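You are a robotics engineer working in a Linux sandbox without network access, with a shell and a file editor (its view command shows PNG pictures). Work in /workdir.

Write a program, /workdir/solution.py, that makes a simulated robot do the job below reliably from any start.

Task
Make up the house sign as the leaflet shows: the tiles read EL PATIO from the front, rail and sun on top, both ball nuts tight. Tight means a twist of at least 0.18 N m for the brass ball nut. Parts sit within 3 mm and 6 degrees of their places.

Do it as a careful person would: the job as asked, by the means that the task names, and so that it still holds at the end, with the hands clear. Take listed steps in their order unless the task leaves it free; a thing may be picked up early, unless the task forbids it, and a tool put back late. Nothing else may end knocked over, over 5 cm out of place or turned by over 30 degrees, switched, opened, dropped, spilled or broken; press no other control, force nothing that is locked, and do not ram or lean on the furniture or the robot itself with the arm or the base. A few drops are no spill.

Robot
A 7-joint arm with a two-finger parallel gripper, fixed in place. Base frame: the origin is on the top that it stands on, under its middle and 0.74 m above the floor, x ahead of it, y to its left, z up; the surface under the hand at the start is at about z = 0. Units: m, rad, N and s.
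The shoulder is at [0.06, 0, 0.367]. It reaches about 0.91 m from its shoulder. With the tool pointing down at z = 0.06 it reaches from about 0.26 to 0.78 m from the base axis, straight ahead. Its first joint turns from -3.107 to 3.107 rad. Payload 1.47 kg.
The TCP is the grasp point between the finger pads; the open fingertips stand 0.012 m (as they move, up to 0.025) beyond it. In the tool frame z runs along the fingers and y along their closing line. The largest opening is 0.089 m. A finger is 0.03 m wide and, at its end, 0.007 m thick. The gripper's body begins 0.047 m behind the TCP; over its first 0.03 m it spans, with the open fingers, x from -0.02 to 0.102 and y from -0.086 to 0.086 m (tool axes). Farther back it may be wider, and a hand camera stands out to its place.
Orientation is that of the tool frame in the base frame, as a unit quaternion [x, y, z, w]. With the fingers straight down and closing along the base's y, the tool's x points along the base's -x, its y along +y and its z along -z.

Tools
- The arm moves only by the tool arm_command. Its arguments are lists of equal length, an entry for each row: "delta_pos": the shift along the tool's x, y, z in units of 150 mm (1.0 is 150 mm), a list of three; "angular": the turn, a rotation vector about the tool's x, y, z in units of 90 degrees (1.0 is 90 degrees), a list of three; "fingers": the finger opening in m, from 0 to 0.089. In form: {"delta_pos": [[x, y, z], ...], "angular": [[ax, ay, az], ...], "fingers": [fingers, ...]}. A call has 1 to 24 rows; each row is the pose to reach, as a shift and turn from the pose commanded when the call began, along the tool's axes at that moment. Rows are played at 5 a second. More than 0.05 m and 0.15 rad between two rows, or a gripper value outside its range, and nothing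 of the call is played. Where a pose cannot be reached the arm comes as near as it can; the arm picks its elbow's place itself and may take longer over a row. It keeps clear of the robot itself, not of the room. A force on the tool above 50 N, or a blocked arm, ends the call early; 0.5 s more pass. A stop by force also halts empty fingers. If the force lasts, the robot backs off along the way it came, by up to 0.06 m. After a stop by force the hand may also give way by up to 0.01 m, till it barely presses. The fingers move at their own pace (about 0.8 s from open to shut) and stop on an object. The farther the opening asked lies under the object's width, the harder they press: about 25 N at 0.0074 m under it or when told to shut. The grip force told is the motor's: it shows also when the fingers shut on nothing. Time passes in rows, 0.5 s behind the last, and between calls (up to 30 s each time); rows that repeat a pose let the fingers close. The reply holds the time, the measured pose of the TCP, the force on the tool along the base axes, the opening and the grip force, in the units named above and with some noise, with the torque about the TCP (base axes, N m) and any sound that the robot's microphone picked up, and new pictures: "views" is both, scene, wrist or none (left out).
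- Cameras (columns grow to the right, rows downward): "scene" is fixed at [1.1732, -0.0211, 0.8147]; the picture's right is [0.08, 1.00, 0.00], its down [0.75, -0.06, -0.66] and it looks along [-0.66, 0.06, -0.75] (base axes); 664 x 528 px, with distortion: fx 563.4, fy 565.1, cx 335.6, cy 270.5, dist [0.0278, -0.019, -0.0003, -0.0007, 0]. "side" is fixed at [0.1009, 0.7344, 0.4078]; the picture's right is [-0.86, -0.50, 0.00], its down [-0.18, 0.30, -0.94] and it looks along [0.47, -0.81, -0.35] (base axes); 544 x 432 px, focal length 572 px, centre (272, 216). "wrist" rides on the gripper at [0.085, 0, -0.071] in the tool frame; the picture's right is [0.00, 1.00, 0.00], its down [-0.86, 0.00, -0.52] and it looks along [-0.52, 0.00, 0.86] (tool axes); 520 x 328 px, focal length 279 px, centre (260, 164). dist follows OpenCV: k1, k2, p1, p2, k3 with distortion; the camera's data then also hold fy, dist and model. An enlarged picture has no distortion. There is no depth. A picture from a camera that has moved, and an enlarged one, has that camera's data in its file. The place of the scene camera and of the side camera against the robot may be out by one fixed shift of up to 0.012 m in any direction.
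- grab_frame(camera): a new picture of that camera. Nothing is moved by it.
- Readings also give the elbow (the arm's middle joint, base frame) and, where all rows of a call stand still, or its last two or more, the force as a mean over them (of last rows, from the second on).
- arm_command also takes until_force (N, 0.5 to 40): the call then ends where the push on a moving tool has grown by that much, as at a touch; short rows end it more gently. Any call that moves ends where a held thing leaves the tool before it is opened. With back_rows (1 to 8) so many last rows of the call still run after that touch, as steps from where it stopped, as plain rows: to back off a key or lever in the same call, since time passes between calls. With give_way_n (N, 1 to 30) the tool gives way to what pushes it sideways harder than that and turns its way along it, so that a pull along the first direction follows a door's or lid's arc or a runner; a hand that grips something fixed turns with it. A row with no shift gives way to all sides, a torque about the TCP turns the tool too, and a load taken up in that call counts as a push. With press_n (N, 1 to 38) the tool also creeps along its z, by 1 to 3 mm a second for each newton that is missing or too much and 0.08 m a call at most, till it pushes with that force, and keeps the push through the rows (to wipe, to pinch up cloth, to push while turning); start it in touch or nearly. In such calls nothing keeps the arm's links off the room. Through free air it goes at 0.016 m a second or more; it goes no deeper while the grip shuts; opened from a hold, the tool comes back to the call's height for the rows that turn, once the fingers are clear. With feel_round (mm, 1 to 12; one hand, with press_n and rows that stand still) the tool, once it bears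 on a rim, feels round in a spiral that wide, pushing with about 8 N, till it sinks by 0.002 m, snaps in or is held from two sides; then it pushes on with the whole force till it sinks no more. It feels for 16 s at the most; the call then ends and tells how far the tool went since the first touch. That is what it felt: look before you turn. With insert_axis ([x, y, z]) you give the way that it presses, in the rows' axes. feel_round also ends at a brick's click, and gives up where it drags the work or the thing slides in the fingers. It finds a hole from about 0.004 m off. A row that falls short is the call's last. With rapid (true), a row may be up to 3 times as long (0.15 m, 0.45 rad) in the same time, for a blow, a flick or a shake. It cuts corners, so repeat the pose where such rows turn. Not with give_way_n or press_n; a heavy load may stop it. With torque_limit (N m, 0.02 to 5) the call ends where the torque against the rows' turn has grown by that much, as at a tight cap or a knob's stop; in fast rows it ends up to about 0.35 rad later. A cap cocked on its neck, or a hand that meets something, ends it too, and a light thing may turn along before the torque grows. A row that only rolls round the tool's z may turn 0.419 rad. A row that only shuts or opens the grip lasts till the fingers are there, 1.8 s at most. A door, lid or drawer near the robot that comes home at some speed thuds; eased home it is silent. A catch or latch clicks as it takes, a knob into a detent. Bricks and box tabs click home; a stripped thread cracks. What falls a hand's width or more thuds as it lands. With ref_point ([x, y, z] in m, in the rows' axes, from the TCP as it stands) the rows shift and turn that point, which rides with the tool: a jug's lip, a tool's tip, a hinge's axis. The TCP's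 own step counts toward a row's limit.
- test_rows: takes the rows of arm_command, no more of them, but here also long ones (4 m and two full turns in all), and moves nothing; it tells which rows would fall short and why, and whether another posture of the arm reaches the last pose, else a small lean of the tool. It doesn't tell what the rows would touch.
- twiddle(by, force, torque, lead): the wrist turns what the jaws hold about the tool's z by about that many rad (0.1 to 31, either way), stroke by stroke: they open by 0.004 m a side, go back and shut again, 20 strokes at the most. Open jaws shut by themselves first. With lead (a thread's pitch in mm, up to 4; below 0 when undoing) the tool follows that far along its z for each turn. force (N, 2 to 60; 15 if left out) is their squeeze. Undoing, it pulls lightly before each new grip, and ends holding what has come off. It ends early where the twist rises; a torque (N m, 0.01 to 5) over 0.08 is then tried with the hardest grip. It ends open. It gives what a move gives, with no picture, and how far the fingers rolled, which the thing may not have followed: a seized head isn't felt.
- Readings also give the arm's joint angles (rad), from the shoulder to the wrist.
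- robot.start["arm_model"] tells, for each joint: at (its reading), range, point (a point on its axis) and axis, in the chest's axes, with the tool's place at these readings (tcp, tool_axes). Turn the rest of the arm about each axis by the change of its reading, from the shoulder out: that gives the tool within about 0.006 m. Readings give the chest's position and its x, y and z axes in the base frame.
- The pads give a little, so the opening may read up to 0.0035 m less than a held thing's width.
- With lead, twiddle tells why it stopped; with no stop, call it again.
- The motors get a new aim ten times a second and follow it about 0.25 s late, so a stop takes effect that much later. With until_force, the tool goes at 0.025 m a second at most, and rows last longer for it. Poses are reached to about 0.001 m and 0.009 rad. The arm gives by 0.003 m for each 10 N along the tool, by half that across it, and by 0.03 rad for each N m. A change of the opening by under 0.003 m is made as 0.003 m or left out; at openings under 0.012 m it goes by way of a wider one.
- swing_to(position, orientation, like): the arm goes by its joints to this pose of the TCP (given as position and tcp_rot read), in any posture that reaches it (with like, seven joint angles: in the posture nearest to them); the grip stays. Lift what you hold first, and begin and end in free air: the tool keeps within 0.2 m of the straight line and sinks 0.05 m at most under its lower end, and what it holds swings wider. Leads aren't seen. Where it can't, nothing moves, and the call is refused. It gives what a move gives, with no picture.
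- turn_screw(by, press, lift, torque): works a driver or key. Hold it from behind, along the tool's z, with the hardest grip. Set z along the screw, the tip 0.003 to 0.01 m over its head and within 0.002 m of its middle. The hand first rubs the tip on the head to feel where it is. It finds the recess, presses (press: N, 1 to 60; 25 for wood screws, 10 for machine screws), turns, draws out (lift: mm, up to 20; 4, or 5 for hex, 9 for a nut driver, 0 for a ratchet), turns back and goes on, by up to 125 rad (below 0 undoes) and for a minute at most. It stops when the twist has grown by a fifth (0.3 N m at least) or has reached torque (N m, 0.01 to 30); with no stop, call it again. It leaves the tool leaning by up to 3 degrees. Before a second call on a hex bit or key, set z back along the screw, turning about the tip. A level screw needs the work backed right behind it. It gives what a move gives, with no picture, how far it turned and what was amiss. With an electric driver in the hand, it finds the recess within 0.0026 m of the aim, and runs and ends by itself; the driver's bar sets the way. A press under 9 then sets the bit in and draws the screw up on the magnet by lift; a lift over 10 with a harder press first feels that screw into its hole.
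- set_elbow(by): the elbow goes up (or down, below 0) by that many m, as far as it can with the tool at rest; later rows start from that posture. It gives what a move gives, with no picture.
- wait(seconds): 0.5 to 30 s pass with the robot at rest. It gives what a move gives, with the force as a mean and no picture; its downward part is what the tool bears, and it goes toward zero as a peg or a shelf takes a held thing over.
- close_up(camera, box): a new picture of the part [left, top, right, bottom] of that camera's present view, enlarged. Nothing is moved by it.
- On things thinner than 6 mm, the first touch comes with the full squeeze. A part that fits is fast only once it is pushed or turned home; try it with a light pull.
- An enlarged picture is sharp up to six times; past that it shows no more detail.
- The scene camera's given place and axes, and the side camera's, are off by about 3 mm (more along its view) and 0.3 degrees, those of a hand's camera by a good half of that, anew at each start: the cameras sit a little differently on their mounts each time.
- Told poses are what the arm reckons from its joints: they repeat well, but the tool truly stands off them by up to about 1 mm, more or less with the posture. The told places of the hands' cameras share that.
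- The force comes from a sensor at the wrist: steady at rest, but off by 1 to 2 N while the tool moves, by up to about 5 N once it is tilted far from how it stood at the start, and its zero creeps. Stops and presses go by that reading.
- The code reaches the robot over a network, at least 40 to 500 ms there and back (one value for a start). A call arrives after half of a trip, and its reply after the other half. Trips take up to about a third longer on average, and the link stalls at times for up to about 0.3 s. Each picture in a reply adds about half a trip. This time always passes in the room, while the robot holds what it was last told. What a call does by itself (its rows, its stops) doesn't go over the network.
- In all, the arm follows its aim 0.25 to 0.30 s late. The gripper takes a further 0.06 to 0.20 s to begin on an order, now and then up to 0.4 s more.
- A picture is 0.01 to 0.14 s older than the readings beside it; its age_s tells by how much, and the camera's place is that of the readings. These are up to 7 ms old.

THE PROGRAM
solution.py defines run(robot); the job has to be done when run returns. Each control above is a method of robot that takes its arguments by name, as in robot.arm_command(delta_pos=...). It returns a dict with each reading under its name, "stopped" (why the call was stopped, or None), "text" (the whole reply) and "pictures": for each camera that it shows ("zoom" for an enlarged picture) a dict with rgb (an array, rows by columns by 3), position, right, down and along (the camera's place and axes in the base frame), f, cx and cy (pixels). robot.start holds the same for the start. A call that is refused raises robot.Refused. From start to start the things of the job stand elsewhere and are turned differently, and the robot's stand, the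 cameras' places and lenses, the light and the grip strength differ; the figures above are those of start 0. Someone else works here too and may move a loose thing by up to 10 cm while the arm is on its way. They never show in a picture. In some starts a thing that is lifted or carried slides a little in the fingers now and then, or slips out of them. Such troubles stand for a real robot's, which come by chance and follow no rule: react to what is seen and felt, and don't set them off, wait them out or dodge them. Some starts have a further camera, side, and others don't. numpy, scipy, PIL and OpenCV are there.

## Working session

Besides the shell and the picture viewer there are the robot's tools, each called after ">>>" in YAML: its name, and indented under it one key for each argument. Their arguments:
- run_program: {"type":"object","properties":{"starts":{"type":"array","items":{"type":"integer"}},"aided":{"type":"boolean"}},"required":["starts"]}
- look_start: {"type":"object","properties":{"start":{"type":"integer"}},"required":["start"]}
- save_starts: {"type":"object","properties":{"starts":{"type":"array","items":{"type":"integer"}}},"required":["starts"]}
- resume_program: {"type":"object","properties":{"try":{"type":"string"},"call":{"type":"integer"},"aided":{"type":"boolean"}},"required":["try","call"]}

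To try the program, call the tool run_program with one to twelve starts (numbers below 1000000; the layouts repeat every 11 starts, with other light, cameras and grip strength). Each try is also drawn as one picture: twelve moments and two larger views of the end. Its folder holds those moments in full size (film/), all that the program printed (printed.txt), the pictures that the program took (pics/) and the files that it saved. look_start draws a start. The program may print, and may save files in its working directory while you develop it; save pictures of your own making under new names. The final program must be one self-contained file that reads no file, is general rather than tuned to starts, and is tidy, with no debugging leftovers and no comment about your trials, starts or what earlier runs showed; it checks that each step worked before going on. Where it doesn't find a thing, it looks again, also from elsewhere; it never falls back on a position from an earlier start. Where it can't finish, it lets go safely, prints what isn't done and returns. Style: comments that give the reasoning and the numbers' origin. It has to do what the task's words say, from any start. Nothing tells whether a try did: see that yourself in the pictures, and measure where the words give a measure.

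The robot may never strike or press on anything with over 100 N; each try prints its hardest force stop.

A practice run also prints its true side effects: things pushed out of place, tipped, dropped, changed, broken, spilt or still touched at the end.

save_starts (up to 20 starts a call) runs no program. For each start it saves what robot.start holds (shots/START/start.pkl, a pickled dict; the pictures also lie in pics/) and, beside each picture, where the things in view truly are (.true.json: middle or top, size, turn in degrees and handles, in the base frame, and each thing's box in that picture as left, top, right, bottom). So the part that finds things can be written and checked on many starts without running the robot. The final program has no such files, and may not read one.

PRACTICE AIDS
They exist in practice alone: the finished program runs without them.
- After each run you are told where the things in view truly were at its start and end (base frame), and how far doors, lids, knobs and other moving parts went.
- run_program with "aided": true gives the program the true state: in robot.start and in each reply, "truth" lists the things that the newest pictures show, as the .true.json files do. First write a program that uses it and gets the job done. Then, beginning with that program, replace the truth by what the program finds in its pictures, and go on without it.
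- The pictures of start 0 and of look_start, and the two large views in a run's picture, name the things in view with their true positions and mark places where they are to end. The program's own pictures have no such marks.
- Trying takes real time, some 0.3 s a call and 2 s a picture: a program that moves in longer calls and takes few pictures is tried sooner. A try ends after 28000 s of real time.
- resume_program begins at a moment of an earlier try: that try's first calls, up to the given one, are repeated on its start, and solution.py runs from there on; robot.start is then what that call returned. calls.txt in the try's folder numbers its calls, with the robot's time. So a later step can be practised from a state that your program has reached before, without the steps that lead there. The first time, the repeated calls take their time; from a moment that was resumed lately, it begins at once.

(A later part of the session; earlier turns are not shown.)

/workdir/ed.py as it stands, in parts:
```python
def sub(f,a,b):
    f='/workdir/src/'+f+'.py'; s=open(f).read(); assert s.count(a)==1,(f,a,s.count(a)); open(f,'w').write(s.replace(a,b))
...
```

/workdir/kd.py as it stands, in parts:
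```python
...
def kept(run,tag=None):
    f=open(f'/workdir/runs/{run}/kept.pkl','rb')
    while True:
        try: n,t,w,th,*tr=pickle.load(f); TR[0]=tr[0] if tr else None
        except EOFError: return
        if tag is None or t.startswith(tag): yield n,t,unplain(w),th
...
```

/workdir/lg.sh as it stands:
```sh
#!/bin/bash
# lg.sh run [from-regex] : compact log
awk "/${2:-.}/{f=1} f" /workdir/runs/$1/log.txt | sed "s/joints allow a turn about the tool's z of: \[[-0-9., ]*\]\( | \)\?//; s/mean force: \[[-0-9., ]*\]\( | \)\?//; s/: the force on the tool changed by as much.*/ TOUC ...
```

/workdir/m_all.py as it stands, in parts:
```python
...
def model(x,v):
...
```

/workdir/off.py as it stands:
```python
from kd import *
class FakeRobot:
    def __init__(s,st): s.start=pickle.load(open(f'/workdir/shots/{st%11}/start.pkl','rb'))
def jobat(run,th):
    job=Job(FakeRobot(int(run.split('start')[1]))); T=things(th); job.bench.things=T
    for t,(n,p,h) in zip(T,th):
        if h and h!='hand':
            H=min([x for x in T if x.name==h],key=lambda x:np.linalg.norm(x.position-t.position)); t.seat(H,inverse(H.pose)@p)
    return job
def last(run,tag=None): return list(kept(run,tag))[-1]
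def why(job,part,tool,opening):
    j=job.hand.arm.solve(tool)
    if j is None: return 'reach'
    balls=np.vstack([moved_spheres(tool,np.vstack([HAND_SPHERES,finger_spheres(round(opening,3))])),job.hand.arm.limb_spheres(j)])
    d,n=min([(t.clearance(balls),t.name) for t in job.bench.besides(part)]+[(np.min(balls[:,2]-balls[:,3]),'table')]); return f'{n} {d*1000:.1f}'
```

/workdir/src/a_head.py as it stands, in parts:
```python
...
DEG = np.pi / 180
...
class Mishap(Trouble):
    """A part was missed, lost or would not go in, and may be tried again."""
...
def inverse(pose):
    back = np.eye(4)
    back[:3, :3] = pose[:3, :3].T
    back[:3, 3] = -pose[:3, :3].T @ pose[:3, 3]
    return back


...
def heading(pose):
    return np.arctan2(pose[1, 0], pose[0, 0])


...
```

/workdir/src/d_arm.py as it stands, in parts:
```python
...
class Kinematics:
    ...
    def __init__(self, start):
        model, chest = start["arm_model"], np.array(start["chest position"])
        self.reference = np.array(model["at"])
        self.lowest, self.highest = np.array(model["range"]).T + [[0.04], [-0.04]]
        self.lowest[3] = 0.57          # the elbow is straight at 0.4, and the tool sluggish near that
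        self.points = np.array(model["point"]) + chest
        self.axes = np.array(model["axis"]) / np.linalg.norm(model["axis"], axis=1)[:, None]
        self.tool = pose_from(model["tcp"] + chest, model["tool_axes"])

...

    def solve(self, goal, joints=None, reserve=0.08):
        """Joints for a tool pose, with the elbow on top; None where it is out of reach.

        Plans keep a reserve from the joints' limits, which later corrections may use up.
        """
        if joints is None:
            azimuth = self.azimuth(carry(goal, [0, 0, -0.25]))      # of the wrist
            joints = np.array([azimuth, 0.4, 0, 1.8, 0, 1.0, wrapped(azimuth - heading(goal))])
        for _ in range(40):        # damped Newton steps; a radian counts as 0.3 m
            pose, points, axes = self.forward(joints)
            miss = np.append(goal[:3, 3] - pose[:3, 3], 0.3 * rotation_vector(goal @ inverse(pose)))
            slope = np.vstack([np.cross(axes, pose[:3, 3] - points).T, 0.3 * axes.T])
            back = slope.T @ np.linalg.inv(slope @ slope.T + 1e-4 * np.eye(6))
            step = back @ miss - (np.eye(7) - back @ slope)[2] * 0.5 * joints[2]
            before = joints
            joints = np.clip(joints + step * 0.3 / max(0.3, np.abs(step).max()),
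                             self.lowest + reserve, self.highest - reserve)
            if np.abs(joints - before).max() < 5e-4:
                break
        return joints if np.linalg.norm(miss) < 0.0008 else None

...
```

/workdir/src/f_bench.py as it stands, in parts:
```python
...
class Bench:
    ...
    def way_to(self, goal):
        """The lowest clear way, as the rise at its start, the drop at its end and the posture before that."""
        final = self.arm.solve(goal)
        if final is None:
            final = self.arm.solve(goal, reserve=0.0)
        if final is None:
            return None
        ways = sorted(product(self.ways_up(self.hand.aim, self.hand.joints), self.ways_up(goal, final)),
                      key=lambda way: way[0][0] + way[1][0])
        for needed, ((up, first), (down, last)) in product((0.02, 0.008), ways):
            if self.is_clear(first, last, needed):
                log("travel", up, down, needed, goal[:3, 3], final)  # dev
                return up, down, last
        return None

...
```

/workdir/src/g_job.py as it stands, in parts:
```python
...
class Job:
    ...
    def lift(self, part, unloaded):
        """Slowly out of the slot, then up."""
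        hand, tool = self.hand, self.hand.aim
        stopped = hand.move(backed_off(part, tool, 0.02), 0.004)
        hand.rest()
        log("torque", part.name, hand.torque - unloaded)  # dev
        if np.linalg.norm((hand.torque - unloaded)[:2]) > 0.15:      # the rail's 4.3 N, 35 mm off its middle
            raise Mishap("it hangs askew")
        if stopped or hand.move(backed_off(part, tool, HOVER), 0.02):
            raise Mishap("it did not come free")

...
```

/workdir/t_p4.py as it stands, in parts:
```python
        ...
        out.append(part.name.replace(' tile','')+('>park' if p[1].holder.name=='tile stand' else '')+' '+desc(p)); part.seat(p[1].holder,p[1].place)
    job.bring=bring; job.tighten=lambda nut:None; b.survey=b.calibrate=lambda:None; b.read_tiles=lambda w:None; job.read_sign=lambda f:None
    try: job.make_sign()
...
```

```bash
cd /workdir && for r in 024_start66 024_start68; do n=$(grep -n '^again' runs/$r/log.txt | head -1 | cut -d: -f1); ./lg.sh $r '^grip nut' 200 | grep -v '^travel' | awk '/^again/{c++} c<2' | tail -22; echo ======; done
```

```text
  [474] swing t1067.3 n0  [0.5165, -0.0203, 0.2618] F [1.6, 0.5, -0.5] M [-0.08, 0.24, -0.02] o 0.0061 q [-0.033, 0.037, -0.01, 2.196, 0.0, 0.909, 0.738] 
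  [477] arm_c t1072.5 n9 {'until_force': 4} [0.5159, -0.0205, 0.1779] F [1.5, 0.6, -0.1] M [-0.09, 0.22, -0.02] o 0.0061 q [-0.033, 0.19, -0.012, 2.281, 0.003, 0.67, 0.738] 
attempt [-0.  0.  0.]
  [478] arm_c t1078.0 n24 {'until_force': 4} [0.5158, -0.0201, 0.1535] F [1.5, 0.8, -0.5] M [-0.13, 0.22, -0.01] o 0.0061 q [-0.033, 0.246, -0.012, 2.293, 0.003, 0.602, 0.738] 
  [479] arm_c t1079.8 n8 {'until_force': 4} [0.5163, -0.02, 0.1514] F [1.1, 0.5, 0.7] M [-0.09, 0.19, -0.01] o 0.0061 q [-0.031, 0.251, -0.012, 2.292, 0.003, 0.599, 0.738] stopped in row 6 TOUCH
feel sun [ 0.0571 -0.282  -0.4005] [-0.4 -0.1  0.8]
  [480] arm_c t1081.2 n2  [0.5163, -0.02, 0.1513] F [1.2, 0.6, 0.4] M [-0.1, 0.18, -0.02] o 0.0239 q [-0.033, 0.251, -0.012, 2.292, 0.005, 0.599, 0.738] 
  [481] arm_c t1082.7 n4  [0.5158, -0.0201, 0.2612] F [1.4, 0.5, -0.2] M [-0.07, 0.21, -0.01] o 0.0239 q [-0.03, 0.035, -0.016, 2.201, 0.0, 0.906, 0.74] 
  [482] arm_c t1084.3 n2  [0.5162, -0.0201, 0.2615] F [1.2, 0.6, 0.0] M [-0.08, 0.18, -0.01] o 0.0885 q [-0.03, 0.035, -0.016, 2.199, 0.0, 0.906, 0.74] 
measure sun 0.6076 [-0.9043 -1.3075]
  [485] swing t1087.8 n0  [0.6744, -0.0629, 0.201] F [1.6, 0.5, -0.1] M [-0.07, 0.25, 0.02] o 0.0885 q [-0.079, 0.871, 0.014, 1.086, -0.094, 1.435, -0.3] 
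sign L tile 0.9261
sign P tile 0.8354
sign lemon tile 0.9061
sign E tile 0.8926
sign flower tile 0.8407
  [488] swing t1090.8 n0  [0.5404, 0.0722, 0.2019] F [1.5, 0.9, 0.5] M [-0.13, 0.24, 0.03] o 0.0885 q [0.155, 0.396, 0.009, 1.862, -0.035, 1.143, -0.084] 
sign A tile 0.8395
sign O tile 0.8681
sign lemon tile 0.9244
sign I tile 0.8684
sign T tile 0.9103
======
  [514] swing t1473.3 n0  [0.5526, -0.0561, 0.2616] F [-0.7, 0.4, -0.8] M [-0.04, -0.14, 0.01] o 0.006 q [-0.08, 0.157, -0.035, 2.046, 0.005, 0.941, 0.672] 
  [517] arm_c t1479.2 n9 {'until_force': 4} [0.5525, -0.056, 0.1778] F [-0.6, 0.5, -1.4] M [-0.06, -0.11, 0.01] o 0.006 q [-0.08, 0.298, -0.033, 2.126, 0.012, 0.717, 0.665] 
attempt [-0.  0.  0.]
  [518] arm_c t1484.8 n24 {'until_force': 4} [0.5524, -0.0563, 0.1542] F [1.2, -0.7, -1.0] M [-0.1, -0.17, 0.0] o 0.006 q [-0.079, 0.346, -0.035, 2.14, 0.014, 0.653, 0.663] 
  [519] arm_c t1486.7 n8 {'until_force': 4} [0.5526, -0.0564, 0.152] F [-0.2, 0.6, 0.0] M [-0.13, -0.09, 0.02] o 0.006 q [-0.08, 0.353, -0.033, 2.136, 0.016, 0.653, 0.661] stopped in row 5 TOUCH
feel sun [-0.5386  0.151  -0.0989] [0.4 0.1 1.4]
  [520] arm_c t1488.2 n2  [0.5526, -0.0564, 0.152] F [-0.4, 0.9, -0.4] M [-0.13, -0.09, 0.02] o 0.024 q [-0.08, 0.353, -0.033, 2.136, 0.016, 0.653, 0.661] 
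  [521] arm_c t1489.8 n4  [0.5524, -0.0563, 0.2617] F [-0.6, 0.4, -0.7] M [-0.03, -0.11, 0.0] o 0.024 q [-0.073, 0.155, -0.042, 2.049, 0.005, 0.937, 0.668] 
  [522] arm_c t1491.8 n2  [0.5526, -0.0561, 0.2622] F [-0.5, 0.5, -0.5] M [-0.05, -0.1, 0.0] o 0.0887 q [-0.073, 0.155, -0.042, 2.047, 0.005, 0.939, 0.668] 
measure sun 0.4869 [-0.7139 -0.2055]
  [525] swing t1495.6 n0  [0.662, -0.0677, 0.2153] F [-0.6, 0.6, -0.6] M [-0.09, -0.13, 0.03] o 0.0887 q [-0.056, 0.518, 0.023, 1.695, -0.342, 0.88, -0.086] 
sign P tile 0.8531
sign lemon tile 0.8366
sign E tile 0.9043
sign flower tile 0.7878
sign L tile 0.9157
  [528] swing t1498.7 n0  [0.5761, 0.0364, 0.2013] F [-0.1, 0.8, -0.3] M [-0.1, -0.04, 0.05] o 0.0887 q [0.086, 0.492, 0.003, 1.716, -0.049, 1.19, -0.145] 
sign T tile 0.9036
sign A tile 0.8501
sign O tile 0.8805
sign lemon tile 0.9007
sign I tile 0.8975
======
```

```bash
cd /workdir && for r in 024_start66 024_start68; do ./lg.sh $r '^grip nut' 170 | grep -v '^travel' | head -16; echo ======; done; grep -l ' 3\.1[3-6][0-9]*, [-0-9.]*, [-0-9.]*, [-0-9.]*\] ' runs/*/log.txt; grep -h 'q \[[-0-9.]*, [-0-9.]*, [-0-9.]*, 3\.1[3-6]' runs/*/log.txt | cut -c1-170 | awk 'NR%4==1'
```

```text
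grip nut [3.1416 0.     0.    ] [0.     0.     0.0318] 0.028 [ 0.6606 -0.1645  0.114 ]
  [365] arm_c t582.2 n2  [0.5763, 0.0407, 0.3171] F [0.4, 0.0, 0.1] M [-0.01, 0.05, -0.01] o 0.0889 q [0.065, 0.166, 0.014, 1.869, 0.0, 1.103, -0.703] 
  [366] swing t584.7 n0  [0.5773, -0.3343, 0.1423] F [0.9, -0.1, 0.2] M [0.01, 0.13, -0.02] o 0.0889 q [-0.572, 0.71, -0.002, 1.576, 0.003, 0.857, -0.576] 
refine nut 0.9464 [ 0.5753 -0.3361  0.    ] 0.0
  [369] arm_c t588.4 n2  [0.5761, -0.3354, 0.1418] F [0.8, 0.0, 0.2] M [0.0, 0.13, -0.02] o 0.0422 q [-0.574, 0.709, -0.003, 1.578, 0.003, 0.855, -0.579] 
  [370] arm_c t589.3 n1  [0.5748, -0.3363, 0.1418] F [0.8, 0.2, 0.4] M [-0.03, 0.12, -0.03] o 0.0422 q [-0.576, 0.707, -0.003, 1.581, 0.005, 0.855, -0.581] 
  [371] arm_c t594.4 n11 {'until_force': 6} [0.5756, -0.3364, 0.0317] F [0.5, 0.3, 0.3] M [-0.05, 0.07, -0.02] o 0.0422 q [-0.576, 0.934, -0.003, 1.539, 0.007, 0.67, -0.5
  [373] arm_c t596.9 n2  [0.5756, -0.3365, 0.0319] F [0.7, 0.3, 0.6] M [-0.08, 0.1, -0.02] o 0.0274 q [-0.576, 0.932, -0.003, 1.539, 0.007, 0.67, -0.583] 
  [376] arm_c t599.8 n5  [0.5751, -0.3356, 0.0514] F [1.1, 0.1, -0.7] M [-0.02, 0.17, -0.02] o 0.0274 q [-0.576, 0.887, -0.003, 1.56, 0.005, 0.698, -0.581] 
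torque nut [0.03 0.08 0.  ]
  [378] arm_c t602.5 n5  [0.5747, -0.3359, 0.1413] F [0.9, 0.4, -0.6] M [-0.05, 0.14, -0.01] o 0.0274 q [-0.574, 0.707, -0.005, 1.583, 0.005, 0.853, -0.581] 
  [379] swing t605.8 n0  [0.6604, -0.1644, 0.2561] F [0.6, 0.3, -0.6] M [-0.05, 0.1, -0.02] o 0.0274 q [-0.288, 0.581, 0.028, 1.442, -0.019, 1.119, -2.609] 
  [382] arm_c t611.3 n9 {'until_force': 4} [0.66, -0.1645, 0.1656] F [0.9, 0.2, -0.3] M [-0.04, 0.13, -0.02] o 0.0274 q [-0.295, 0.691, 0.035, 1.534, -0.03, 0.918, -2.602
attempt [0. 0. 0.]
  [383] arm_c t616.6 n24 {'until_force': 4} [0.66, -0.1648, 0.1449] F [0.5, 0.2, 0.5] M [-0.06, 0.15, -0.03] o 0.0274 q [-0.297, 0.726, 0.037, 1.539, -0.033, 0.878, -2.59
feel nut [-0.1812  0.6954 -0.9004] [-0.4  0.   0.8]
======
grip nut [3.1416 0.     0.    ] [0.     0.     0.0318] 0.028 [ 0.6965 -0.2     0.114 ]
  [398] arm_c t707.5 n2  [0.6128, 0.0055, 0.3178] F [0.4, 0.5, -0.2] M [-0.06, 0.05, 0.01] o 0.0885 q [-0.002, 0.283, 0.014, 1.709, -0.005, 1.148, -0.77] 
  [399] swing t709.3 n0  [0.5642, -0.3799, 0.1413] F [0.2, -0.1, -0.5] M [0.03, 0.01, 0.01] o 0.0885 q [-0.641, 0.764, -0.005, 1.48, 0.009, 0.902, -0.649] 
refine nut 0.9891 [ 0.5644 -0.3784  0.    ] -0.0
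  [402] arm_c t712.8 n2  [0.5647, -0.3796, 0.1414] F [0.2, 0.4, -0.2] M [-0.04, 0.02, 0.01] o 0.0415 q [-0.639, 0.763, -0.007, 1.484, 0.007, 0.897, -0.649] 
  [403] arm_c t713.8 n1  [0.5652, -0.3784, 0.1415] F [0.4, 0.3, -0.1] M [-0.04, 0.04, 0.0] o 0.0415 q [-0.637, 0.763, -0.007, 1.485, 0.007, 0.895, -0.648] 
  [404] arm_c t719.0 n11 {'until_force': 6} [0.5652, -0.3787, 0.0322] F [0.3, 0.4, -0.2] M [-0.03, 0.03, 0.01] o 0.0415 q [-0.637, 0.979, -0.007, 1.447, 0.009, 0.716, -0.
  [406] arm_c t722.0 n2  [0.5649, -0.3785, 0.0318] F [0.2, 0.4, -0.1] M [-0.05, 0.02, 0.0] o 0.0 q [-0.637, 0.979, -0.007, 1.449, 0.009, 0.716, -0.649] 
  [407] arm_c t723.8 n2  [0.5649, -0.3785, 0.0318] F [0.2, 0.3, 0.0] M [-0.03, 0.02, 0.0] o 0.0415 q [-0.637, 0.979, -0.007, 1.449, 0.009, 0.716, -0.649] 
  [408] arm_c t725.4 n4  [0.5637, -0.3779, 0.1411] F [0.0, 0.5, 0.1] M [-0.05, -0.01, 0.0] o 0.0415 q [-0.637, 0.757, -0.009, 1.496, 0.009, 0.892, -0.649] 
  [409] arm_c t727.2 n2  [0.5641, -0.3783, 0.1416] F [0.2, 0.6, 0.2] M [-0.08, 0.02, 0.0] o 0.0885 q [-0.637, 0.757, -0.009, 1.492, 0.009, 0.894, -0.649] 
  [410] swing t728.9 n0  [0.6061, -0.4022, 0.2954] F [0.3, 0.2, -0.3] M [-0.02, 0.02, -0.02] o 0.0885 q [-0.634, 0.55, -0.014, 1.459, 0.052, 0.871, -0.148] 
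again nut 0.9505 [ 0.554 -0.304] 0.0
  [415] swing t734.6 n0  [0.5856, -0.2716, 0.1652] F [-0.2, 0.7, 0.2] M [-0.09, -0.04, 0.0] o 0.0885 q [-0.482, 0.593, 0.007, 1.702, -0.007, 0.846, -1.262] 
  [418] swing t740.2 n0  [0.5434, -0.347, 0.1652] F [0.3, 0.6, -0.6] M [-0.07, 0.04, 0.01] o 0.0885 q [-0.599, 0.606, -0.03, 1.681, 0.026, 0.857, 1.197] 
settle nut [0.97 0.13 0.22 0.18 0.11 0.11 0.19 0.15 0.08 0.22 0.3  0.34 0.37 0.33 0.33 0.35 0.34 0.29] [ 0.5529 -0.3017  0.0215] [0. 0. 1.]
======
runs/017_start6/log.txt
runs/017_start8/log.txt
runs/017_start9/log.txt
runs/021_start10/log.txt
runs/021_start19/log.txt
  [569] arm_c t1133.6 n4  [0.2362, 0.0724, 0.1334] F [0.3, 0.4, -0.6] M [-0.03, 0.01, 0.04] o 0.0277 q [0.337, -0.504, -0.278, 3.157, 0.328, 0.597, -0.272] 
  [573] arm_c t1139.4 n2  [0.2354, 0.072, 0.1731] F [0.0, 0.6, 0.3] M [-0.07, -0.03, 0.03] o 0.0417 q [0.229, -0.733, -0.209, 3.133, 0.234, 0.853, -0.171] 
  [520] arm_c t988.8 n2  [0.2229, 0.0378, 0.1735] F [0.2, 0.4, 0.0] M [-0.06, 0.04, 0.02] o 0.05 q [0.449, -1.047, -0.969, 3.136, -0.543, 1.054, 0.253] 
  [456] arm_c t886.4 n4  [0.2546, 0.0647, 0.1387] F [0.1, 0.2, -0.8] M [-0.03, 0.02, 0.02] o 0.0276 q [0.784, -1.199, -1.491, 3.156, -1.302, 0.96, 0.452] 
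  [460] arm_c t892.4 n2  [0.2542, 0.0639, 0.1782] F [0.3, 0.4, 0.1] M [-0.05, 0.05, 0.0] o 0.0416 q [0.757, -1.454, -1.285, 3.143, -1.105, 1.22, 0.463] 
  [252] arm_c t428.8 n2  [0.3216, -0.03, 0.1394] F [0.3, -0.7, -0.4] M [0.1, 0.01, 0.04] o 0.0501 q [0.377, -0.37, -1.122, 3.164, -0.899, -0.038, 3.042] 
  [256] arm_c t434.4 n2  [0.3216, -0.0299, 0.1393] F [0.3, -0.6, -0.1] M [0.08, 0.03, 0.04] o 0.0888 q [0.358, -0.358, -1.093, 3.164, -0.904, -0.049, 3.058] 
  [245] arm_c t422.8 n2  [0.2224, -0.002, 0.1687] F [-0.2, 0.7, 0.0] M [-0.08, -0.02, -0.02] o 0.0504 q [-0.377, -0.674, -0.384, 3.147, 0.323, 0.981, 0.049] 
```

```bash
cd /workdir && grep -H 'tried again\|Stopped' runs/*/printed.txt | sed 's/runs.//; s/.printed.txt//' | cut -c1-150; ./lg.sh 024_start66 '^grip nut' 150 | grep -v '^travel' | grep -B14 -A4 '^again'
```

```text
014_start33:Stopped: there is no clear way for the arm. Not done: lemon tile, E tile, L tile, flower tile, P tile, A tile, T tile, I tile, O tile, lem
014_start34:The rail is tried again: it slipped.
014_start34:Stopped: the rail is gone. Not done: rail, nut, nut, sun.
014_start38:Stopped: there is no clear way for the arm. Not done: E tile, L tile, flower tile, P tile, A tile, T tile, I tile, O tile, lemon tile, rai
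015_start10:Stopped: the rail is not seen in its place. Not done: rail, nut, nut, sun.
015_start34:The nut is tried again: the fingers missed it.
015_start38:The rail is tried again: it slipped.
015_start49:Stopped: the lemon tile cannot be read in its place. Not done: the last check.
016_start0:The rail is tried again: TEST drop.
016_start0:The nut is tried again: TEST drop.
016_start0:The nut is tried again: TEST drop.
016_start0:Stopped: there is no way to grip the nut. Not done: nut, sun.
016_start1:The rail is tried again: TEST drop.
016_start1:The nut is tried again: TEST drop.
016_start1:Stopped: there is no way to pick up the fallen nut. Not done: nut, nut, sun.
016_start2:The rail is tried again: TEST drop.
016_start2:The nut is tried again: TEST drop.
016_start2:Stopped: the nut is not seen in its place. Not done: nut, nut, sun.
016_start3:The rail is tried again: TEST drop.
016_start3:The nut is tried again: TEST drop.
016_start3:Stopped: there is no way to pick up the fallen nut. Not done: nut, nut, sun.
016_start4:The rail is tried again: TEST drop.
016_start4:The nut is tried again: TEST drop.
016_start4:The nut is tried again: TEST drop.
016_start4:Stopped: there is no way to pick up the fallen nut. Not done: nut, sun.
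016_start5:The rail is tried again: TEST drop.
016_start5:The nut is tried again: TEST drop.
016_start5:Stopped: there is no way to pick up the fallen nut. Not done: nut, nut, sun.
017_start10:The rail is tried again: TEST drop.
017_start10:The nut is tried again: TEST drop.
017_start10:The nut is tried again: TEST drop.
017_start10:Stopped: there is no clear way for the arm. Not done: nut, sun.
017_start11:The rail is tried again: TEST drop.
017_start11:Stopped: there is no way to pick up the fallen rail. Not done: rail, nut, nut, sun.
017_start6:The rail is tried again: TEST drop.
017_start6:The nut is tried again: TEST drop.
017_start6:The nut is tried again: TEST drop.
017_start6:Stopped: there is no clear way for the arm. Not done: nut, sun.
017_start7:The rail is tried again: TEST drop.
017_start7:The rail is tried again: it slipped.
017_start7:The nut is tried again: it slipped.
017_start7:The nut is tried again: TEST drop.
017_start7:The nut is tried again: TEST drop.
017_start7:Stopped: there is no way to pick up the fallen nut. Not done: nut, sun.
017_start8:The rail is tried again: TEST drop.
017_start8:The nut is tried again: TEST drop.
017_start8:The nut is tried again: the fingers missed it.
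017_start8:The nut is tried again: TEST drop.
017_start8:Stopped: there is no clear way for the arm. Not done: nut, sun.
017_start9:The rail is tried again: TEST drop.
017_start9:The nut is tried again: TEST drop.
017_start9:The nut is tried again: TEST drop.
017_start9:Stopped: there is no clear way for the arm. Not done: nut, sun.
018_start52:The nut is tried again: the fingers missed it.
018_start52:Stopped: there is no way to grip the nut. Not done: nut, sun.
018_start55:The nut is tried again: the fingers missed it.
018_start60:The nut is tried again: the fingers missed it.
020_start52:The nut is tried again: the fingers missed it.
021_start1:The rail is tried again: TEST drop.
021_start1:The nut is tried again: TEST drop.
021_start1:The nut is tried again: it slipped.
021_start1:The nut is tried again: TEST drop.
021_start10:The rail is tried again: TEST drop.
021_start10:The nut is tried again: TEST drop.
021_start10:The nut is tried again: TEST drop.
021_start19:The rail is tried again: TEST drop.
021_start19:The nut is tried again: TEST drop.
021_start19:The nut is tried again: it slipped.
021_start19:The nut is tried again: TEST drop.
021_start19:Stopped: there is no room to grip the nut. Not done: nut, sun.
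021_start6:The rail is tried again: TEST drop.
021_start6:The nut is tried again: the fingers missed it.
021_start6:The nut is tried again: TEST drop.
021_start6:The nut is tried again: TEST drop.
021_start6:Stopped: there is no room to grip the nut. Not done: nut, sun.
021_start9:The rail is tried again: TEST drop.
021_start9:The nut is tried again: TEST drop.
021_start9:The nut is tried again: TEST drop.
022_start10:The nut is tried again: TEST drop.
022_start10:The nut is tried again: TEST drop.
022_start10:The nut is tried again: the fingers missed it.
022_start2:The nut is tried again: TEST drop.
022_start2:The nut is tried again: the fingers missed it.
022_start2:Stopped: a pose is out of reach. Not done: nut, sun.
022_start9:The nut is tried again: TEST drop.
022_start9:The nut is tried again: the fingers missed it.
022_start9:The nut is tried again: the fingers missed it.
022_start9:The nut is tried again: TEST drop.
023_start10:The rail is tried again: it hangs askew.
023_start10:The rail is tried again: it hangs askew.
023_start10:The rail is tried again: it did not go into its place.
023_start2:The rail is tried again: it hangs askew.
023_start2:The rail is tried again: it hangs askew.
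023_start2:The rail is tried again: it did not go into its place.
024_start63:Stopped: there is no room to turn a nut. Not done: nut, sun.
024_start66:The nut is tried again: the fingers missed it.
024_start68:The nut is tried again: the fingers missed it.
024_start70:The nut is tried again: it slipped.
  [398] arm_c t795.4 n2  [0.6597, -0.165, 0.2549] F [1.1, 0.2, 0.0] M [-0.03, 0.17, -0.02] o 0.0889 q [-0.255, 0.572, -0.019, 1.463, 0.016, 1.098, -0.
measure nut 0.9044 [-0.3999 -0.1766]
grip nut [ 3.1296 -0.     -0.2738] [0.0005 0.     0.0317] 0.028 [0.3719 0.1238 0.114 ]
  [401] arm_c t799.3 n2  [0.6597, -0.165, 0.2549] F [1.0, 0.2, 0.1] M [-0.03, 0.15, -0.02] o 0.0889 q [-0.255, 0.572, -0.019, 1.463, 0.016, 1.098, -0.
  [402] swing t802.0 n0  [0.2407, 0.1165, 0.1398] F [1.1, 0.7, 0.2] M [-0.11, 0.19, 0.01] o 0.0889 q [0.497, -0.358, 0.023, 3.005, 0.154, 0.649, 0.387
refine nut 0.9896 [0.2209 0.1145 0.    ] 0.0
  [405] arm_c t805.1 n2  [0.2408, 0.1165, 0.1397] F [1.1, 0.5, 0.3] M [-0.08, 0.18, 0.01] o 0.0422 q [0.496, -0.354, 0.023, 3.004, 0.155, 0.651, 0.386
  [406] arm_c t805.9 n1  [0.2408, 0.1145, 0.1398] F [1.2, 0.3, 0.3] M [-0.03, 0.2, 0.0] o 0.0422 q [0.492, -0.36, 0.019, 3.007, 0.152, 0.653, 0.38] 
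  [407] arm_c t811.0 n11 {'until_force': 6} [0.2216, 0.1143, 0.0318] F [1.2, 0.2, 0.4] M [-0.03, 0.19, 0.0] o 0.0422 q [0.496, 0.276, 0.236, 2.953, 0.
  [409] arm_c t813.7 n2  [0.2214, 0.1143, 0.0318] F [1.2, 0.4, 0.3] M [-0.06, 0.2, 0.0] o 0.0 q [0.497, 0.276, 0.236, 2.955, 0.82, 0.072, -0.096] 
  [410] arm_c t815.8 n2  [0.2214, 0.1143, 0.0318] F [1.2, 0.4, 0.2] M [-0.06, 0.19, 0.01] o 0.0426 q [0.496, 0.276, 0.236, 2.955, 0.822, 0.072, -0.096
  [411] arm_c t817.3 n4  [0.2401, 0.1135, 0.1399] F [1.0, 0.6, 0.0] M [-0.09, 0.17, 0.0] o 0.0426 q [0.593, -0.37, -0.11, 3.014, 0.072, 0.648, 0.433] 
  [412] arm_c t818.9 n2  [0.2404, 0.1147, 0.1398] F [1.0, 0.3, -0.1] M [-0.05, 0.17, 0.0] o 0.0889 q [0.593, -0.365, -0.106, 3.011, 0.075, 0.648, 0.43
  [413] swing t820.3 n0  [0.3256, 0.1762, 0.2728] F [1.0, 0.0, -0.2] M [0.01, 0.15, -0.02] o 0.0889 q [0.574, -0.457, 0.01, 2.639, 0.009, 0.958, 0.049
again nut 0.9427 [0.194  0.1865] 0.0
  [418] swing t825.3 n0  [0.2028, 0.2434, 0.1607] F [1.2, 0.2, 0.1] M [-0.03, 0.2, -0.01] o 0.0889 q [0.965, -0.124, 0.005, 2.695, 0.152, 0.813, -1.24
  [421] swing t829.7 n0  [0.2716, 0.1661, 0.1484] F [0.9, 0.4, 0.5] M [-0.06, 0.15, 0.02] o 0.0889 q [0.583, -0.161, -0.031, 2.793, 0.286, 0.716, 0.57
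settle nut [0.97 0.2  0.08 0.08 0.14 0.2  0.09 0.11 0.1  0.13 0.32 0.26 0.31 0.34 0.32 0.22 0.3  0.33] [0.1916 0.185  0.0215] [0. 0. 1.]
grip nut [ 3.1296 -0.     -0.2738] [0.0005 0.     0.0317] 0.028 [0.3719 0.1238 0.114 ]
```

```bash
cd /workdir && grep -H '^slid' runs/01[0-8]*/log.txt runs/024*/log.txt | sed 's/runs.//; s/.log.txt//' | tr '\n' ';'; echo; for r in runs/024_*; do echo -n "$r: attempts "; grep -c '^attempt' $r/log.txt; done; ./lg.sh 024_start70 '^grip nut' 150 | grep -v '^travel' | grep -B12 -A8 '^again' | head -60
```

```text
011_start22:slid 5.0994;011_start22:slid 1.0997;011_start23:slid 1.2006;011_start31:slid 4.9077;011_start31:slid 5.1999;011_start31:slid 3.907;011_start31:slid 20.401;011_start32:slid -0.3014;011_start32:slid 4.7734;011_start32:slid 5.0003;013_start33:slid 10.5939;013_start33:slid 4.0866;013_start34:slid 4.8011;013_start35:slid 0.7995;013_start35:slid 0.3002;013_start35:slid -0.0965;013_start36:slid 4.0018;013_start36:slid 3.8003;013_start39:slid 0.3021;013_start39:slid 3.1999;013_start39:slid 4.3938;013_start39:slid 4.4789;013_start41:slid 1.1011;013_start42:slid 1.4006;013_start43:slid -0.7969;013_start43:slid 3.2082;013_start48:slid 8.8007;013_start48:slid 4.0011;013_start49:slid 0.9994;013_start49:slid 5.9996;013_start49:slid 15.7008;013_start49:slid 9.2017;013_start49:slid 3.4922;014_start34:slid 4.2012;014_start38:slid 4.0737;014_start43:slid 5.8994;014_start43:slid 3.8043;014_start43:slid 1.1983;014_start43:slid 13.2006;015_start33:slid 8.4016;015_start33:slid 0.6001;015_start34:slid 3.8002;015_start34:slid 4.5002;015_start38:slid 3.5999;015_start38:slid 2.4003;015_start39:slid 11.0007;015_start39:slid 4.4;015_start49:slid 1.1027;015_start49:slid 4.9009;015_start49:slid 4.5006;015_start49:slid 8.2006;016_start0:slid 1.0984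;016_start2:slid 6.3027;016_start4:slid 4.0006;017_start8:slid -0.1977;017_start9:slid 1.1001;018_start52:slid -0.0996;018_start53:slid 8.3005;018_start53:slid 9.2996;018_start53:slid 6.994;018_start53:slid 3.3;018_start53:slid 5.3003;018_start54:slid 0.41;018_start58:slid 0.9687;018_start59:slid 4.102;018_start59:slid -0.1999;024_start61:slid 0.5131;024_start62:slid 1.2008;024_start64:slid 3.5001;024_start64:slid 4.2996;024_start64:slid 1.3005;024_start64:slid 5.7991;024_start65:slid 6.701;024_start65:slid 4.5025;024_start65:slid 1.0;024_start65:slid 1.2995;024_start69:slid 1.4015;024_start69:slid 0.9905;024_start69:slid 4.9998;024_start70:slid 7.2965;024_start70:slid 13.3997;
runs/024_start61: attempts 17
runs/024_start62: attempts 16
runs/024_start63: attempts 13
runs/024_start64: attempts 26
runs/024_start65: attempts 27
runs/024_start66: attempts 14
runs/024_start67: attempts 14
runs/024_start68: attempts 15
runs/024_start69: attempts 24
runs/024_start70: attempts 21
runs/024_start71: attempts 15
  [406] arm_c t663.4 n2  [0.5507, -0.3144, 0.1416] F [0.0, -0.5, -0.2] M [0.06, -0.02, 0.02] o 0.042 q [-0.56, 0.609, -0.01, 1.751, 0.003, 0.784, -0.5
  [407] arm_c t664.1 n1  [0.5496, -0.3142, 0.1416] F [-0.3, -0.3, -0.1] M [0.02, -0.06, 0.02] o 0.042 q [-0.56, 0.607, -0.01, 1.756, 0.003, 0.78, -0.5
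  [408] arm_c t669.1 n11 {'until_force': 6} [0.5502, -0.3135, 0.0312] F [-0.1, -0.1, -0.1] M [0.0, -0.05, 0.02] o 0.042 q [-0.56, 0.845, -0.009, 1.717
  [410] arm_c t671.6 n2  [0.5503, -0.3135, 0.0315] F [-0.1, -0.1, -0.2] M [0.0, -0.04, 0.02] o 0.0272 q [-0.56, 0.845, -0.009, 1.717, 0.005, 0.583, -0
  [413] arm_c t674.4 n5  [0.55, -0.3137, 0.0517] F [-0.2, -0.1, -1.0] M [0.0, -0.03, 0.02] o 0.0272 q [-0.56, 0.796, -0.01, 1.735, 0.005, 0.613, -0.57
torque nut [0.02 0.05 0.  ]
  [415] arm_c t677.0 n5  [0.5493, -0.3135, 0.1414] F [-0.5, -0.3, -0.9] M [0.02, -0.1, 0.02] o 0.0272 q [-0.559, 0.606, -0.012, 1.758, 0.005, 0.78, -0
  [416] swing t679.5 n0  [0.6054, -0.2438, 0.2144] F [0.6, 0.9, 0.7] M [-0.11, 0.02, 0.02] o 0.0 q [-0.4, 0.532, -0.026, 1.646, 0.017, 0.955, -1.93] t
     TEXT heard: thud | stopped: the held thing left the tool; the commanded pose is now the measured one
  [417] arm_c t681.1 n2  [0.6036, -0.2459, 0.2125] F [-0.2, -0.1, 0.0] M [-0.01, -0.05, 0.02] o 0.0417 q [-0.401, 0.536, -0.028, 1.648, 0.016, 0.955, 
  [418] arm_c t682.7 n2  [0.6036, -0.2458, 0.2124] F [-0.1, -0.4, 0.1] M [0.03, -0.04, 0.03] o 0.0888 q [-0.401, 0.536, -0.028, 1.648, 0.016, 0.955, -
  [419] swing t686.4 n0  [0.6655, -0.3499, 0.272] F [-0.4, 0.1, 0.1] M [-0.05, -0.07, 0.01] o 0.0888 q [-0.51, 0.984, -0.038, 0.714, 0.033, 1.44, 0.51
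again nut 0.9288 [ 0.506 -0.226] 0.0
  [424] swing t691.8 n0  [0.5375, -0.1947, 0.1648] F [-0.5, 0.0, -0.3] M [-0.02, -0.09, 0.02] o 0.0888 q [-0.398, 0.377, 0.01, 2.054, -0.007, 0.709, -
  [427] swing t696.4 n0  [0.5061, -0.2706, 0.165] F [-0.2, -0.4, -0.4] M [0.02, -0.04, 0.02] o 0.0888 q [-0.515, 0.394, -0.031, 2.023, 0.019, 0.724, 1
settle nut [0.17 0.31 0.18 0.12 0.1  0.09 0.14 0.16 0.31 0.12 0.18 0.11 0.08 0.21 0.24 0.19 0.16 0.18] [ 0.4978 -0.215   0.0131] [ 0.9557 -0.2678  0.1
  [430] swing t702.5 n0  [0.6919, -0.1573, 0.2718] F [0.2, -0.3, -0.1] M [0.02, 0.01, 0.01] o 0.0888 q [-0.246, 0.686, 0.005, 1.227, -0.005, 1.229, -1
again nut 0.9587 [ 0.506 -0.208] 0.0
  [435] swing t706.7 n0  [0.5372, -0.1766, 0.165] F [-0.4, -0.2, -0.2] M [-0.01, -0.06, 0.0] o 0.0888 q [-0.342, 0.358, -0.014, 2.08, 0.005, 0.7, -1.1
  [438] swing t711.2 n0  [0.5055, -0.2528, 0.165] F [0.0, -0.3, 0.0] M [0.02, -0.02, 0.02] o 0.0888 q [-0.518, 0.368, 0.002, 2.063, 0.003, 0.709, 1.05
settle nut [0.1  0.33 0.27 0.15 0.52 0.18 0.12 0.17 0.29 0.15 0.19 0.12 0.2  0.24 0.26 0.18 0.11 0.17] [ 0.4945 -0.214   0.0131] [-0.9333  0.3379  0.1
grip nut [0.    1.693 0.   ] [-0.0151  0.      0.0314] 0.028 [ 0.6394 -0.0357  0.0105]
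  [441] arm_c t742.5 n2  [0.5055, -0.2528, 0.165] F [0.0, -0.4, -0.1] M [0.04, -0.02, 0.02] o 0.0888 q [-0.518, 0.368, 0.002, 2.063, 0.003, 0.709, 1.0
  [442] swing t744.8 n0  [0.487, -0.2114, 0.1393] F [0.0, -0.1, -0.1] M [-0.02, -0.01, 0.02] o 0.0888 q [-0.469, 0.332, 0.01, 2.217, -0.009, 0.593, -0
refine nut 0.8673 [ 0.5143 -0.2212  0.0105] 161.5396
  [445] arm_c t747.6 n2  [0.4868, -0.2114, 0.139] F [-0.2, -0.3, 0.1] M [0.02, -0.04, 0.03] o 0.0356 q [-0.469, 0.332, 0.01, 2.217, -0.009, 0.593, -0.
--
  [454] arm_c t761.3 n5  [0.4861, -0.2117, 0.1397] F [-0.1, -0.4, -1.0] M [0.04, -0.01, 0.03] o 0.0272 q [-0.466, 0.33, 0.005, 2.218, -0.005, 0.595, -
  [455] arm_c t762.8 n2  [0.4864, -0.2119, 0.1794] F [-0.3, -0.3, -0.7] M [0.02, -0.05, 0.02] o 0.0272 q [-0.464, 0.243, 0.003, 2.201, -0.003, 0.7, -0
  [456] swing t765.7 n0  [0.6445, -0.0651, 0.2191] F [0.0, -0.4, -0.8] M [0.01, -0.01, 0.03] o 0.0272 q [-0.131, 0.503, 0.023, 1.677, -0.01, 0.963, -1
  [457] arm_c t766.9 n3  [0.645, -0.0641, 0.1394] F [-0.3, -0.3, -0.7] M [0.0, -0.06, 0.03] o 0.0272 q [-0.131, 0.63, 0.024, 1.723, -0.024, 0.789, -1.
  [460] arm_c t772.5 n10 {'until_force': 4} [0.6444, -0.0641, 0.0419] F [-0.3, -0.2, -1.1] M [-0.01, -0.06, 0.02] o 0.0272 q [-0.134, 0.834, 0.028, 1.
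attempt [0. 0. 0.]
  [461] arm_c t776.2 n18 {'until_force': 4} [0.6451, -0.0645, 0.0296] F [-0.4, -0.3, -0.2] M [0.0, -0.07, 0.02] o 0.0272 q [-0.134, 0.866, 0.028, 1.68
feel nut [-0.1959  0.5267  0.135 ] [-0.1 -0.1  0.9]
  [462] arm_c t777.4 n2  [0.6451, -0.0644, 0.0296] F [-0.1, 0.0, 0.0] M [-0.03, -0.02, 0.02] o 0.0361 q [-0.134, 0.866, 0.028, 1.684, -0.042, 0.593, -
  [463] arm_c t778.8 n4  [0.6439, -0.0638, 0.1392] F [-0.3, -0.4, 0.0] M [0.03, -0.05, 0.03] o 0.0361 q [-0.15, 0.628, 0.049, 1.728, -0.044, 0.785, -1
  [464] arm_c t780.4 n2  [0.6442, -0.064, 0.1394] F [0.0, -0.5, 0.0] M [0.04, -0.01, 0.02] o 0.0888 q [-0.15, 0.628, 0.049, 1.728, -0.044, 0.787, -1.8
  [465] swing t783.5 n0  [0.7573, -0.0672, 0.2723] F [0.0, -0.2, 0.1] M [0.0, -0.01, 0.02] o 0.0888 q [-0.089, 0.991, -0.021, 0.702, 0.019, 1.443, 0.1
again nut 0.9772 [ 0.653  -0.0567] 0.0
  [470] swing t788.2 n0  [0.6747, -0.0184, 0.1652] F [-0.1, 0.1, 0.1] M [-0.05, -0.02, 0.02] o 0.0888 q [-0.031, 0.667, 0.003, 1.576, -0.005, 0.897, -
  [473] swing t792.8 n0  [0.6641, -0.0994, 0.1652] F [-0.3, -0.4, -0.3] M [0.03, -0.05, 0.03] o 0.0888 q [-0.152, 0.66, -0.016, 1.588, 0.016, 0.895, 1
settle nut [0.14 0.41 0.34 0.38 0.37 0.41 0.47 0.95 0.95 0.21 0.14 0.16 0.18 0.16 0.14 0.18 0.25 0.23] [ 0.644  -0.0576  0.0131] [ 0.1881 -0.9746  0.1
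grip nut [2.7207 0.     1.5708] [-0.0177  0.      0.03  ] 0.028 [ 0.644  -0.0576  0.    ]
  [476] arm_c t797.4 n2  [0.6642, -0.0994, 0.1653] F [-0.4, -0.3, -0.2] M [0.02, -0.06, 0.02] o 0.0888 q [-0.152, 0.66, -0.016, 1.588, 0.016, 0.895, 1
  [477] swing t798.6 n0  [0.6532, -0.1056, 0.1332] F [-0.2, 0.1, 0.1] M [-0.03, -0.04, 0.0] o 0.0888 q [-0.302, 0.826, 0.007, 1.403, 0.382, 1.133, 0.8
refine nut 1.0 [ 0.64   -0.0367  0.0105] -79.4223
  [480] arm_c t801.7 n2  [0.653, -0.1058, 0.133] F [-0.3, 0.3, -0.2] M [-0.06, -0.05, 0.0] o 0.042 q [-0.302, 0.826, 0.007, 1.403, 0.382, 1.133, 0.883
--
torque nut [-0.01 -0.02 -0.01]
  [489] arm_c t815.4 n5  [0.6528, -0.1064, 0.1323] F [-0.2, -0.1, -1.4] M [0.01, -0.03, 0.0] o 0.0277 q [-0.298, 0.827, 0.0, 1.401, 0.387, 1.134, 0.88
  [490] swing t818.4 n0  [0.6404, -0.0396, 0.2591] F [-0.1, -0.2, -1.0] M [-0.04, -0.04, 0.03] o 0.0277 q [0.297, 0.545, -0.028, 1.751, -1.112, 1.286,
  [491] arm_c t819.9 n4  [0.64, -0.04, 0.1396] F [-0.4, -0.4, -1.4] M [-0.08, -0.08, 0.07] o 0.0277 q [0.305, 0.787, -0.054, 1.705, -1.159, 1.183, 2.4
  [494] arm_c t825.6 n10 {'until_force': 4} [0.6406, -0.0399, 0.0412] F [-0.4, -0.3, -1.5] M [-0.09, -0.08, 0.09] o 0.0277 q [0.295, 1.033, -0.049, 1.
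attempt [-0.  0.  0.]
  [495] arm_c t829.3 n18 {'until_force': 4} [0.6413, -0.0395, 0.0307] F [0.1, -0.4, 0.1] M [-0.1, -0.05, 0.04] o 0.0277 q [0.3, 1.066, -0.054, 1.546, 
feel nut [0.2627 0.9914 1.1407] [ 0.5 -0.1  1.6]
  [496] arm_c t830.7 n2  [0.6404, -0.0393, 0.0308] F [-0.1, -0.4, -0.2] M [-0.04, -0.06, 0.05] o 0.0423 q [0.293, 1.059, -0.051, 1.553, -1.197, 1.129,
  [497] arm_c t832.2 n4  [0.6222, 0.053, 0.0846] F [0.2, -0.7, -0.3] M [-0.04, -0.04, 0.02] o 0.0423 q [0.422, 0.956, 0.016, 1.56, -1.08, 1.293, 2.513
  [498] arm_c t833.8 n2  [0.6222, 0.0537, 0.0845] F [-0.2, -0.1, -0.1] M [-0.06, -0.05, 0.05] o 0.0888 q [0.424, 0.958, 0.017, 1.557, -1.079, 1.295, 2
```

```bash
cd /workdir && cat > e5.py <<'E'
from ed import *
sub('d_arm', '''np.array(model["range"]).T + [[0.04], [-0.04]]''', '''np.array(model["range"]).T + [[0.01], [-0.01]]''')
sub('d_arm', '''    def solve(self, goal, joints=None, reserve=0.08):
        """Joints for a tool pose, with the elbow on top; None where it is out of reach.

        Plans keep a reserve from the joints' limits, which later corrections may use up.
        """
''', '''    def solve(self, goal, joints=None, reserve=(0.08, 0.03)):
        """Joints for a tool pose, with the elbow on top; None where it is out of reach.

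        Plans keep a reserve from the lower and upper limits, which later corrections may use up.
        It is worth about 3 mm where the elbow is stretched and 10 mm where it is folded.
        """
''')
sub('d_arm', 'self.lowest + reserve, self.highest - reserve)', 'self.lowest + reserve[0], self.highest - reserve[1])')
sub('f_bench', 'self.arm.solve(goal, reserve=0.0)', 'self.arm.solve(goal, reserve=(0.0, 0.0))')
sub('g_job', '''        if np.linalg.norm((hand.torque - unloaded)[:2]) > 0.15:      # the rail's 4.3 N, 35 mm off its middle
            raise Mishap("it hangs askew")''', '''        if part.name == "rail" and np.linalg.norm((hand.torque - unloaded)[:2]) > 0.15:
            raise Mishap("it hangs askew")       # that is its 4.3 N, 35 mm off its middle''')
E
cat ed.py | head -20; python3 e5.py; sed -i 's/job.tighten=lambda nut:None;/job.tighten=lambda nut:out.append("turn "+desc(job.plan(nut,[Seat(nut.holder,nut.place,0.0)],TURNING_GRIPS)));/' t_p4.py; for s in 61 62 63 64 65 66 67 68 69 70 71; do python3 t_p4.py 024_start$s & done; wait
```

```text
def sub(f,a,b):
    f='/workdir/src/'+f+'.py'; s=open(f).read(); assert s.count(a)==1,(f,a,s.count(a)); open(f,'w').write(s.replace(a,b))
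def span(f,a,b,new):
    f='/workdir/src/'+f+'.py'; s=open(f).read(); i=s.index(a); j=s.index(b,i) if b else len(s); open(f,'w').write(s[:i]+new+s[j:])
start65 23 lemon 0/47, E 0/47, L 25/63, flower 10/47, P 0/47, A 10/47, T 0/47, I 0/47, O 0/47, lemon 15/55, rail 0/16, nut 0/19, turn 0/25, nut 0/19, turn 0/25, sun -10/32
start62 27 lemon 0/47, E 0/47, L 20/55, flower 0/47, P 0/47, A 5/47, T 0/47, I 0/47, O 0/47, lemon 5/47, rail 0/16, nut 0/19, turn 0/25, nut -10/19, turn 0/25, sun 0/32
start66 32 lemon 0/47, E 0/47, L 25/63, flower 0/47, P 5/55, A 15/55, T 0/47, I 0/47, O 0/47, lemon 10/55, rail 0/16, nut 0/19, turn 0/25, nut -10/19, turn 0/25, sun 0/32
start64 33 lemon 0/47, E 0/47, L 25/63, flower 10/47, P 0/47, A 15/55, T 5/47, I 0/47, O 0/47, lemon 10/55, rail 0/16, nut 0/19, turn 0/25, nut -10/19, turn 0/25, sun 0/32
start67 35 lemon 0/47, E 0/47, L 5/47, flower 0/47, P 0/47, A 0/47, T 0/47, I 0/47, O 0/47, lemon 0/47, rail 0/16, nut 0/19, turn 0/25, nut -20/20, turn 0/25, sun 0/32
start61 40 lemon 0/47, E 0/47, L 15/55, flower 0/47, P 0/47, A 5/47, T 10/47, I 5/47, O 0/47, lemon 15/55, rail 0/16, nut 0/19, turn 0/25, nut -20/20, turn 0/25, sun -20/38
start68 49 lemon 0/47, E 0/47, L 20/55, flower 0/47, P 0/47, A 10/47, T 0/47, I 0/47, O 0/55, lemon 10/55, rail 0/16, nut 0/19, turn 0/25, nut 20/31, turn 0/25, sun 0/32
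start63 56 lemon 0/47, E 0/47, L 5/47, flower 30/63, P 0/47, A 0/47, T 20/63, I 0/47, O -10/55, lemon 0/47, rail 0/16, nut -10/31, turn 0/25, nut -20/20, turn 0/25, sun -20/38
start69 59 lemon 0/47, E 0/47, L 10/47, flower 0/47, P 0/47, A 0/47, T 0/47, I 0/47, O 10/55, lemon 0/47, rail 0/16, nut 0/19, turn 0/25, nut -20/31, turn 0/25, sun 0/32
start71 74 lemon 0/47, A>park 50/69, L E30/51, E 0/47, flower 5/47, P 5/47, A 0/47, T 0/47, I 0/69, O 25/63, lemon 5/47, rail 0/16, nut 0/19, turn 0/25, nut -10/19, turn 0/25, sun 0/32
start70 77 lemon 0/47, A>park 35/63, L E30/51, E 0/47, flower 20/55, P 0/47, A 0/47, T 20/63, I 0/47, O 20/55, lemon 0/47, rail 0/16, nut 0/19, turn 0/25, nut -30/26, turn 0/25, sun 0/32
```

```bash
cd /workdir && nproc && cat > t_rel.py <<'E'
from off import *
import pickle
L=[]
for s in range(61,72):
    run=f'024_start{s}'; K=next(kept(run,'face')); th=K[3]
    fr=[p for n,p,h in th if n=='frame'][0]
    d={}
    for n,p,h in th:
        if h is None and n not in('plinth','frame'):
            q=inverse(fr)@p; d.setdefault(n,[]).append((q[0,3],q[1,3],heading(q)/DEG))
    row=[('frame',(fr[0,3],fr[1,3],heading(fr)/DEG))]+[(n,v) for n in d for v in sorted(d[n])]
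    L.append(row)
    print(s%11,' | '.join(f"{n[:4]} {v[0]:.2f} {v[1]:.2f} {v[2]:.0f}" for n,v in row))
pickle.dump(L,open('rel.pkl','wb'))
E
python3 t_rel.py
```

```text
2
6 fram 0.48 -0.13 135 | leaf -0.11 0.27 -0 | rail 0.01 -0.13 13 | tile -0.31 -0.01 27 | tile 0.36 -0.08 -23 | sun  0.22 0.14 29 | nut -0.29 0.13 -135 | nut 0.34 0.05 -135
7 fram 0.48 -0.06 135 | leaf -0.01 0.34 -10 | rail -0.01 -0.13 -12 | tile -0.33 -0.00 7 | tile 0.36 -0.05 -22 | sun  0.11 0.15 -20 | nut -0.24 0.13 -135 | nut 0.22 0.14 -135
8 fram 0.44 -0.16 135 | leaf -0.02 0.28 -1 | rail -0.03 -0.14 -1 | tile -0.27 -0.02 15 | tile 0.35 -0.09 -7 | sun  0.19 0.11 18 | nut -0.28 0.22 -135 | nut 0.33 0.03 -135
9 fram 0.52 -0.09 135 | leaf -0.06 0.30 -9 | rail 0.07 -0.15 6 | tile -0.29 -0.02 -4 | tile 0.35 -0.03 -7 | sun  0.16 0.09 -4 | nut -0.17 0.10 -135 | nut 0.31 0.08 -135
10 fram 0.52 -0.09 135 | leaf -0.07 0.31 2 | rail -0.08 -0.15 -1 | tile -0.30 -0.04 16 | tile 0.36 -0.02 23 | sun  0.19 0.18 1 | nut -0.19 0.16 -135 | nut 0.18 0.08 -135
0 fram 0.52 -0.02 135 | leaf 0.01 0.33 -1 | rail 0.13 -0.12 -1 | tile -0.29 -0.09 15 | tile 0.28 -0.00 12 | sun  0.09 0.12 -28 | nut -0.26 0.18 -135 | nut 0.31 0.11 -135
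1 fram 0.48 0.01 135 | leaf -0.12 0.30 -9 | rail -0.02 -0.16 4 | tile -0.31 0.01 -3 | tile 0.37 -0.05 32 | sun  0.04 0.11 -14 | nut -0.27 0.11 -135 | nut 0.26 0.16 -135
2 fram 0.55 -0.06 135 | leaf 0.05 0.32 2 | rail 0.03 -0.14 5 | tile -0.28 -0.00 17 | tile 0.37 -0.01 -9 | sun  0.11 0.08 16 | nut -0.24 0.22 -135 | nut 0.22 0.02 -135
3 fram 0.52 -0.02 135 | leaf -0.03 0.28 -2 | rail 0.08 -0.14 -5 | tile -0.27 -0.00 8 | tile 0.36 0.01 7 | sun  0.11 0.09 -25 | nut -0.26 0.11 -135 | nut 0.25 0.21 -135
4 fram 0.48 -0.06 135 | leaf -0.01 0.30 -4 | rail 0.02 -0.13 -2 | tile -0.35 -0.01 -35 | tile 0.32 -0.00 -8 | sun  0.08 0.08 -7 | nut -0.23 0.13 -135 | nut 0.32 0.16 -135
5 fram 0.52 -0.09 135 | leaf -0.09 0.26 -6 | rail 0.08 -0.13 -4 | tile -0.29 -0.05 -33 | tile 0.28 -0.00 13 | sun  0.09 0.08 8 | nut -0.27 0.11 -135 | nut 0.19 0.18 -135
```

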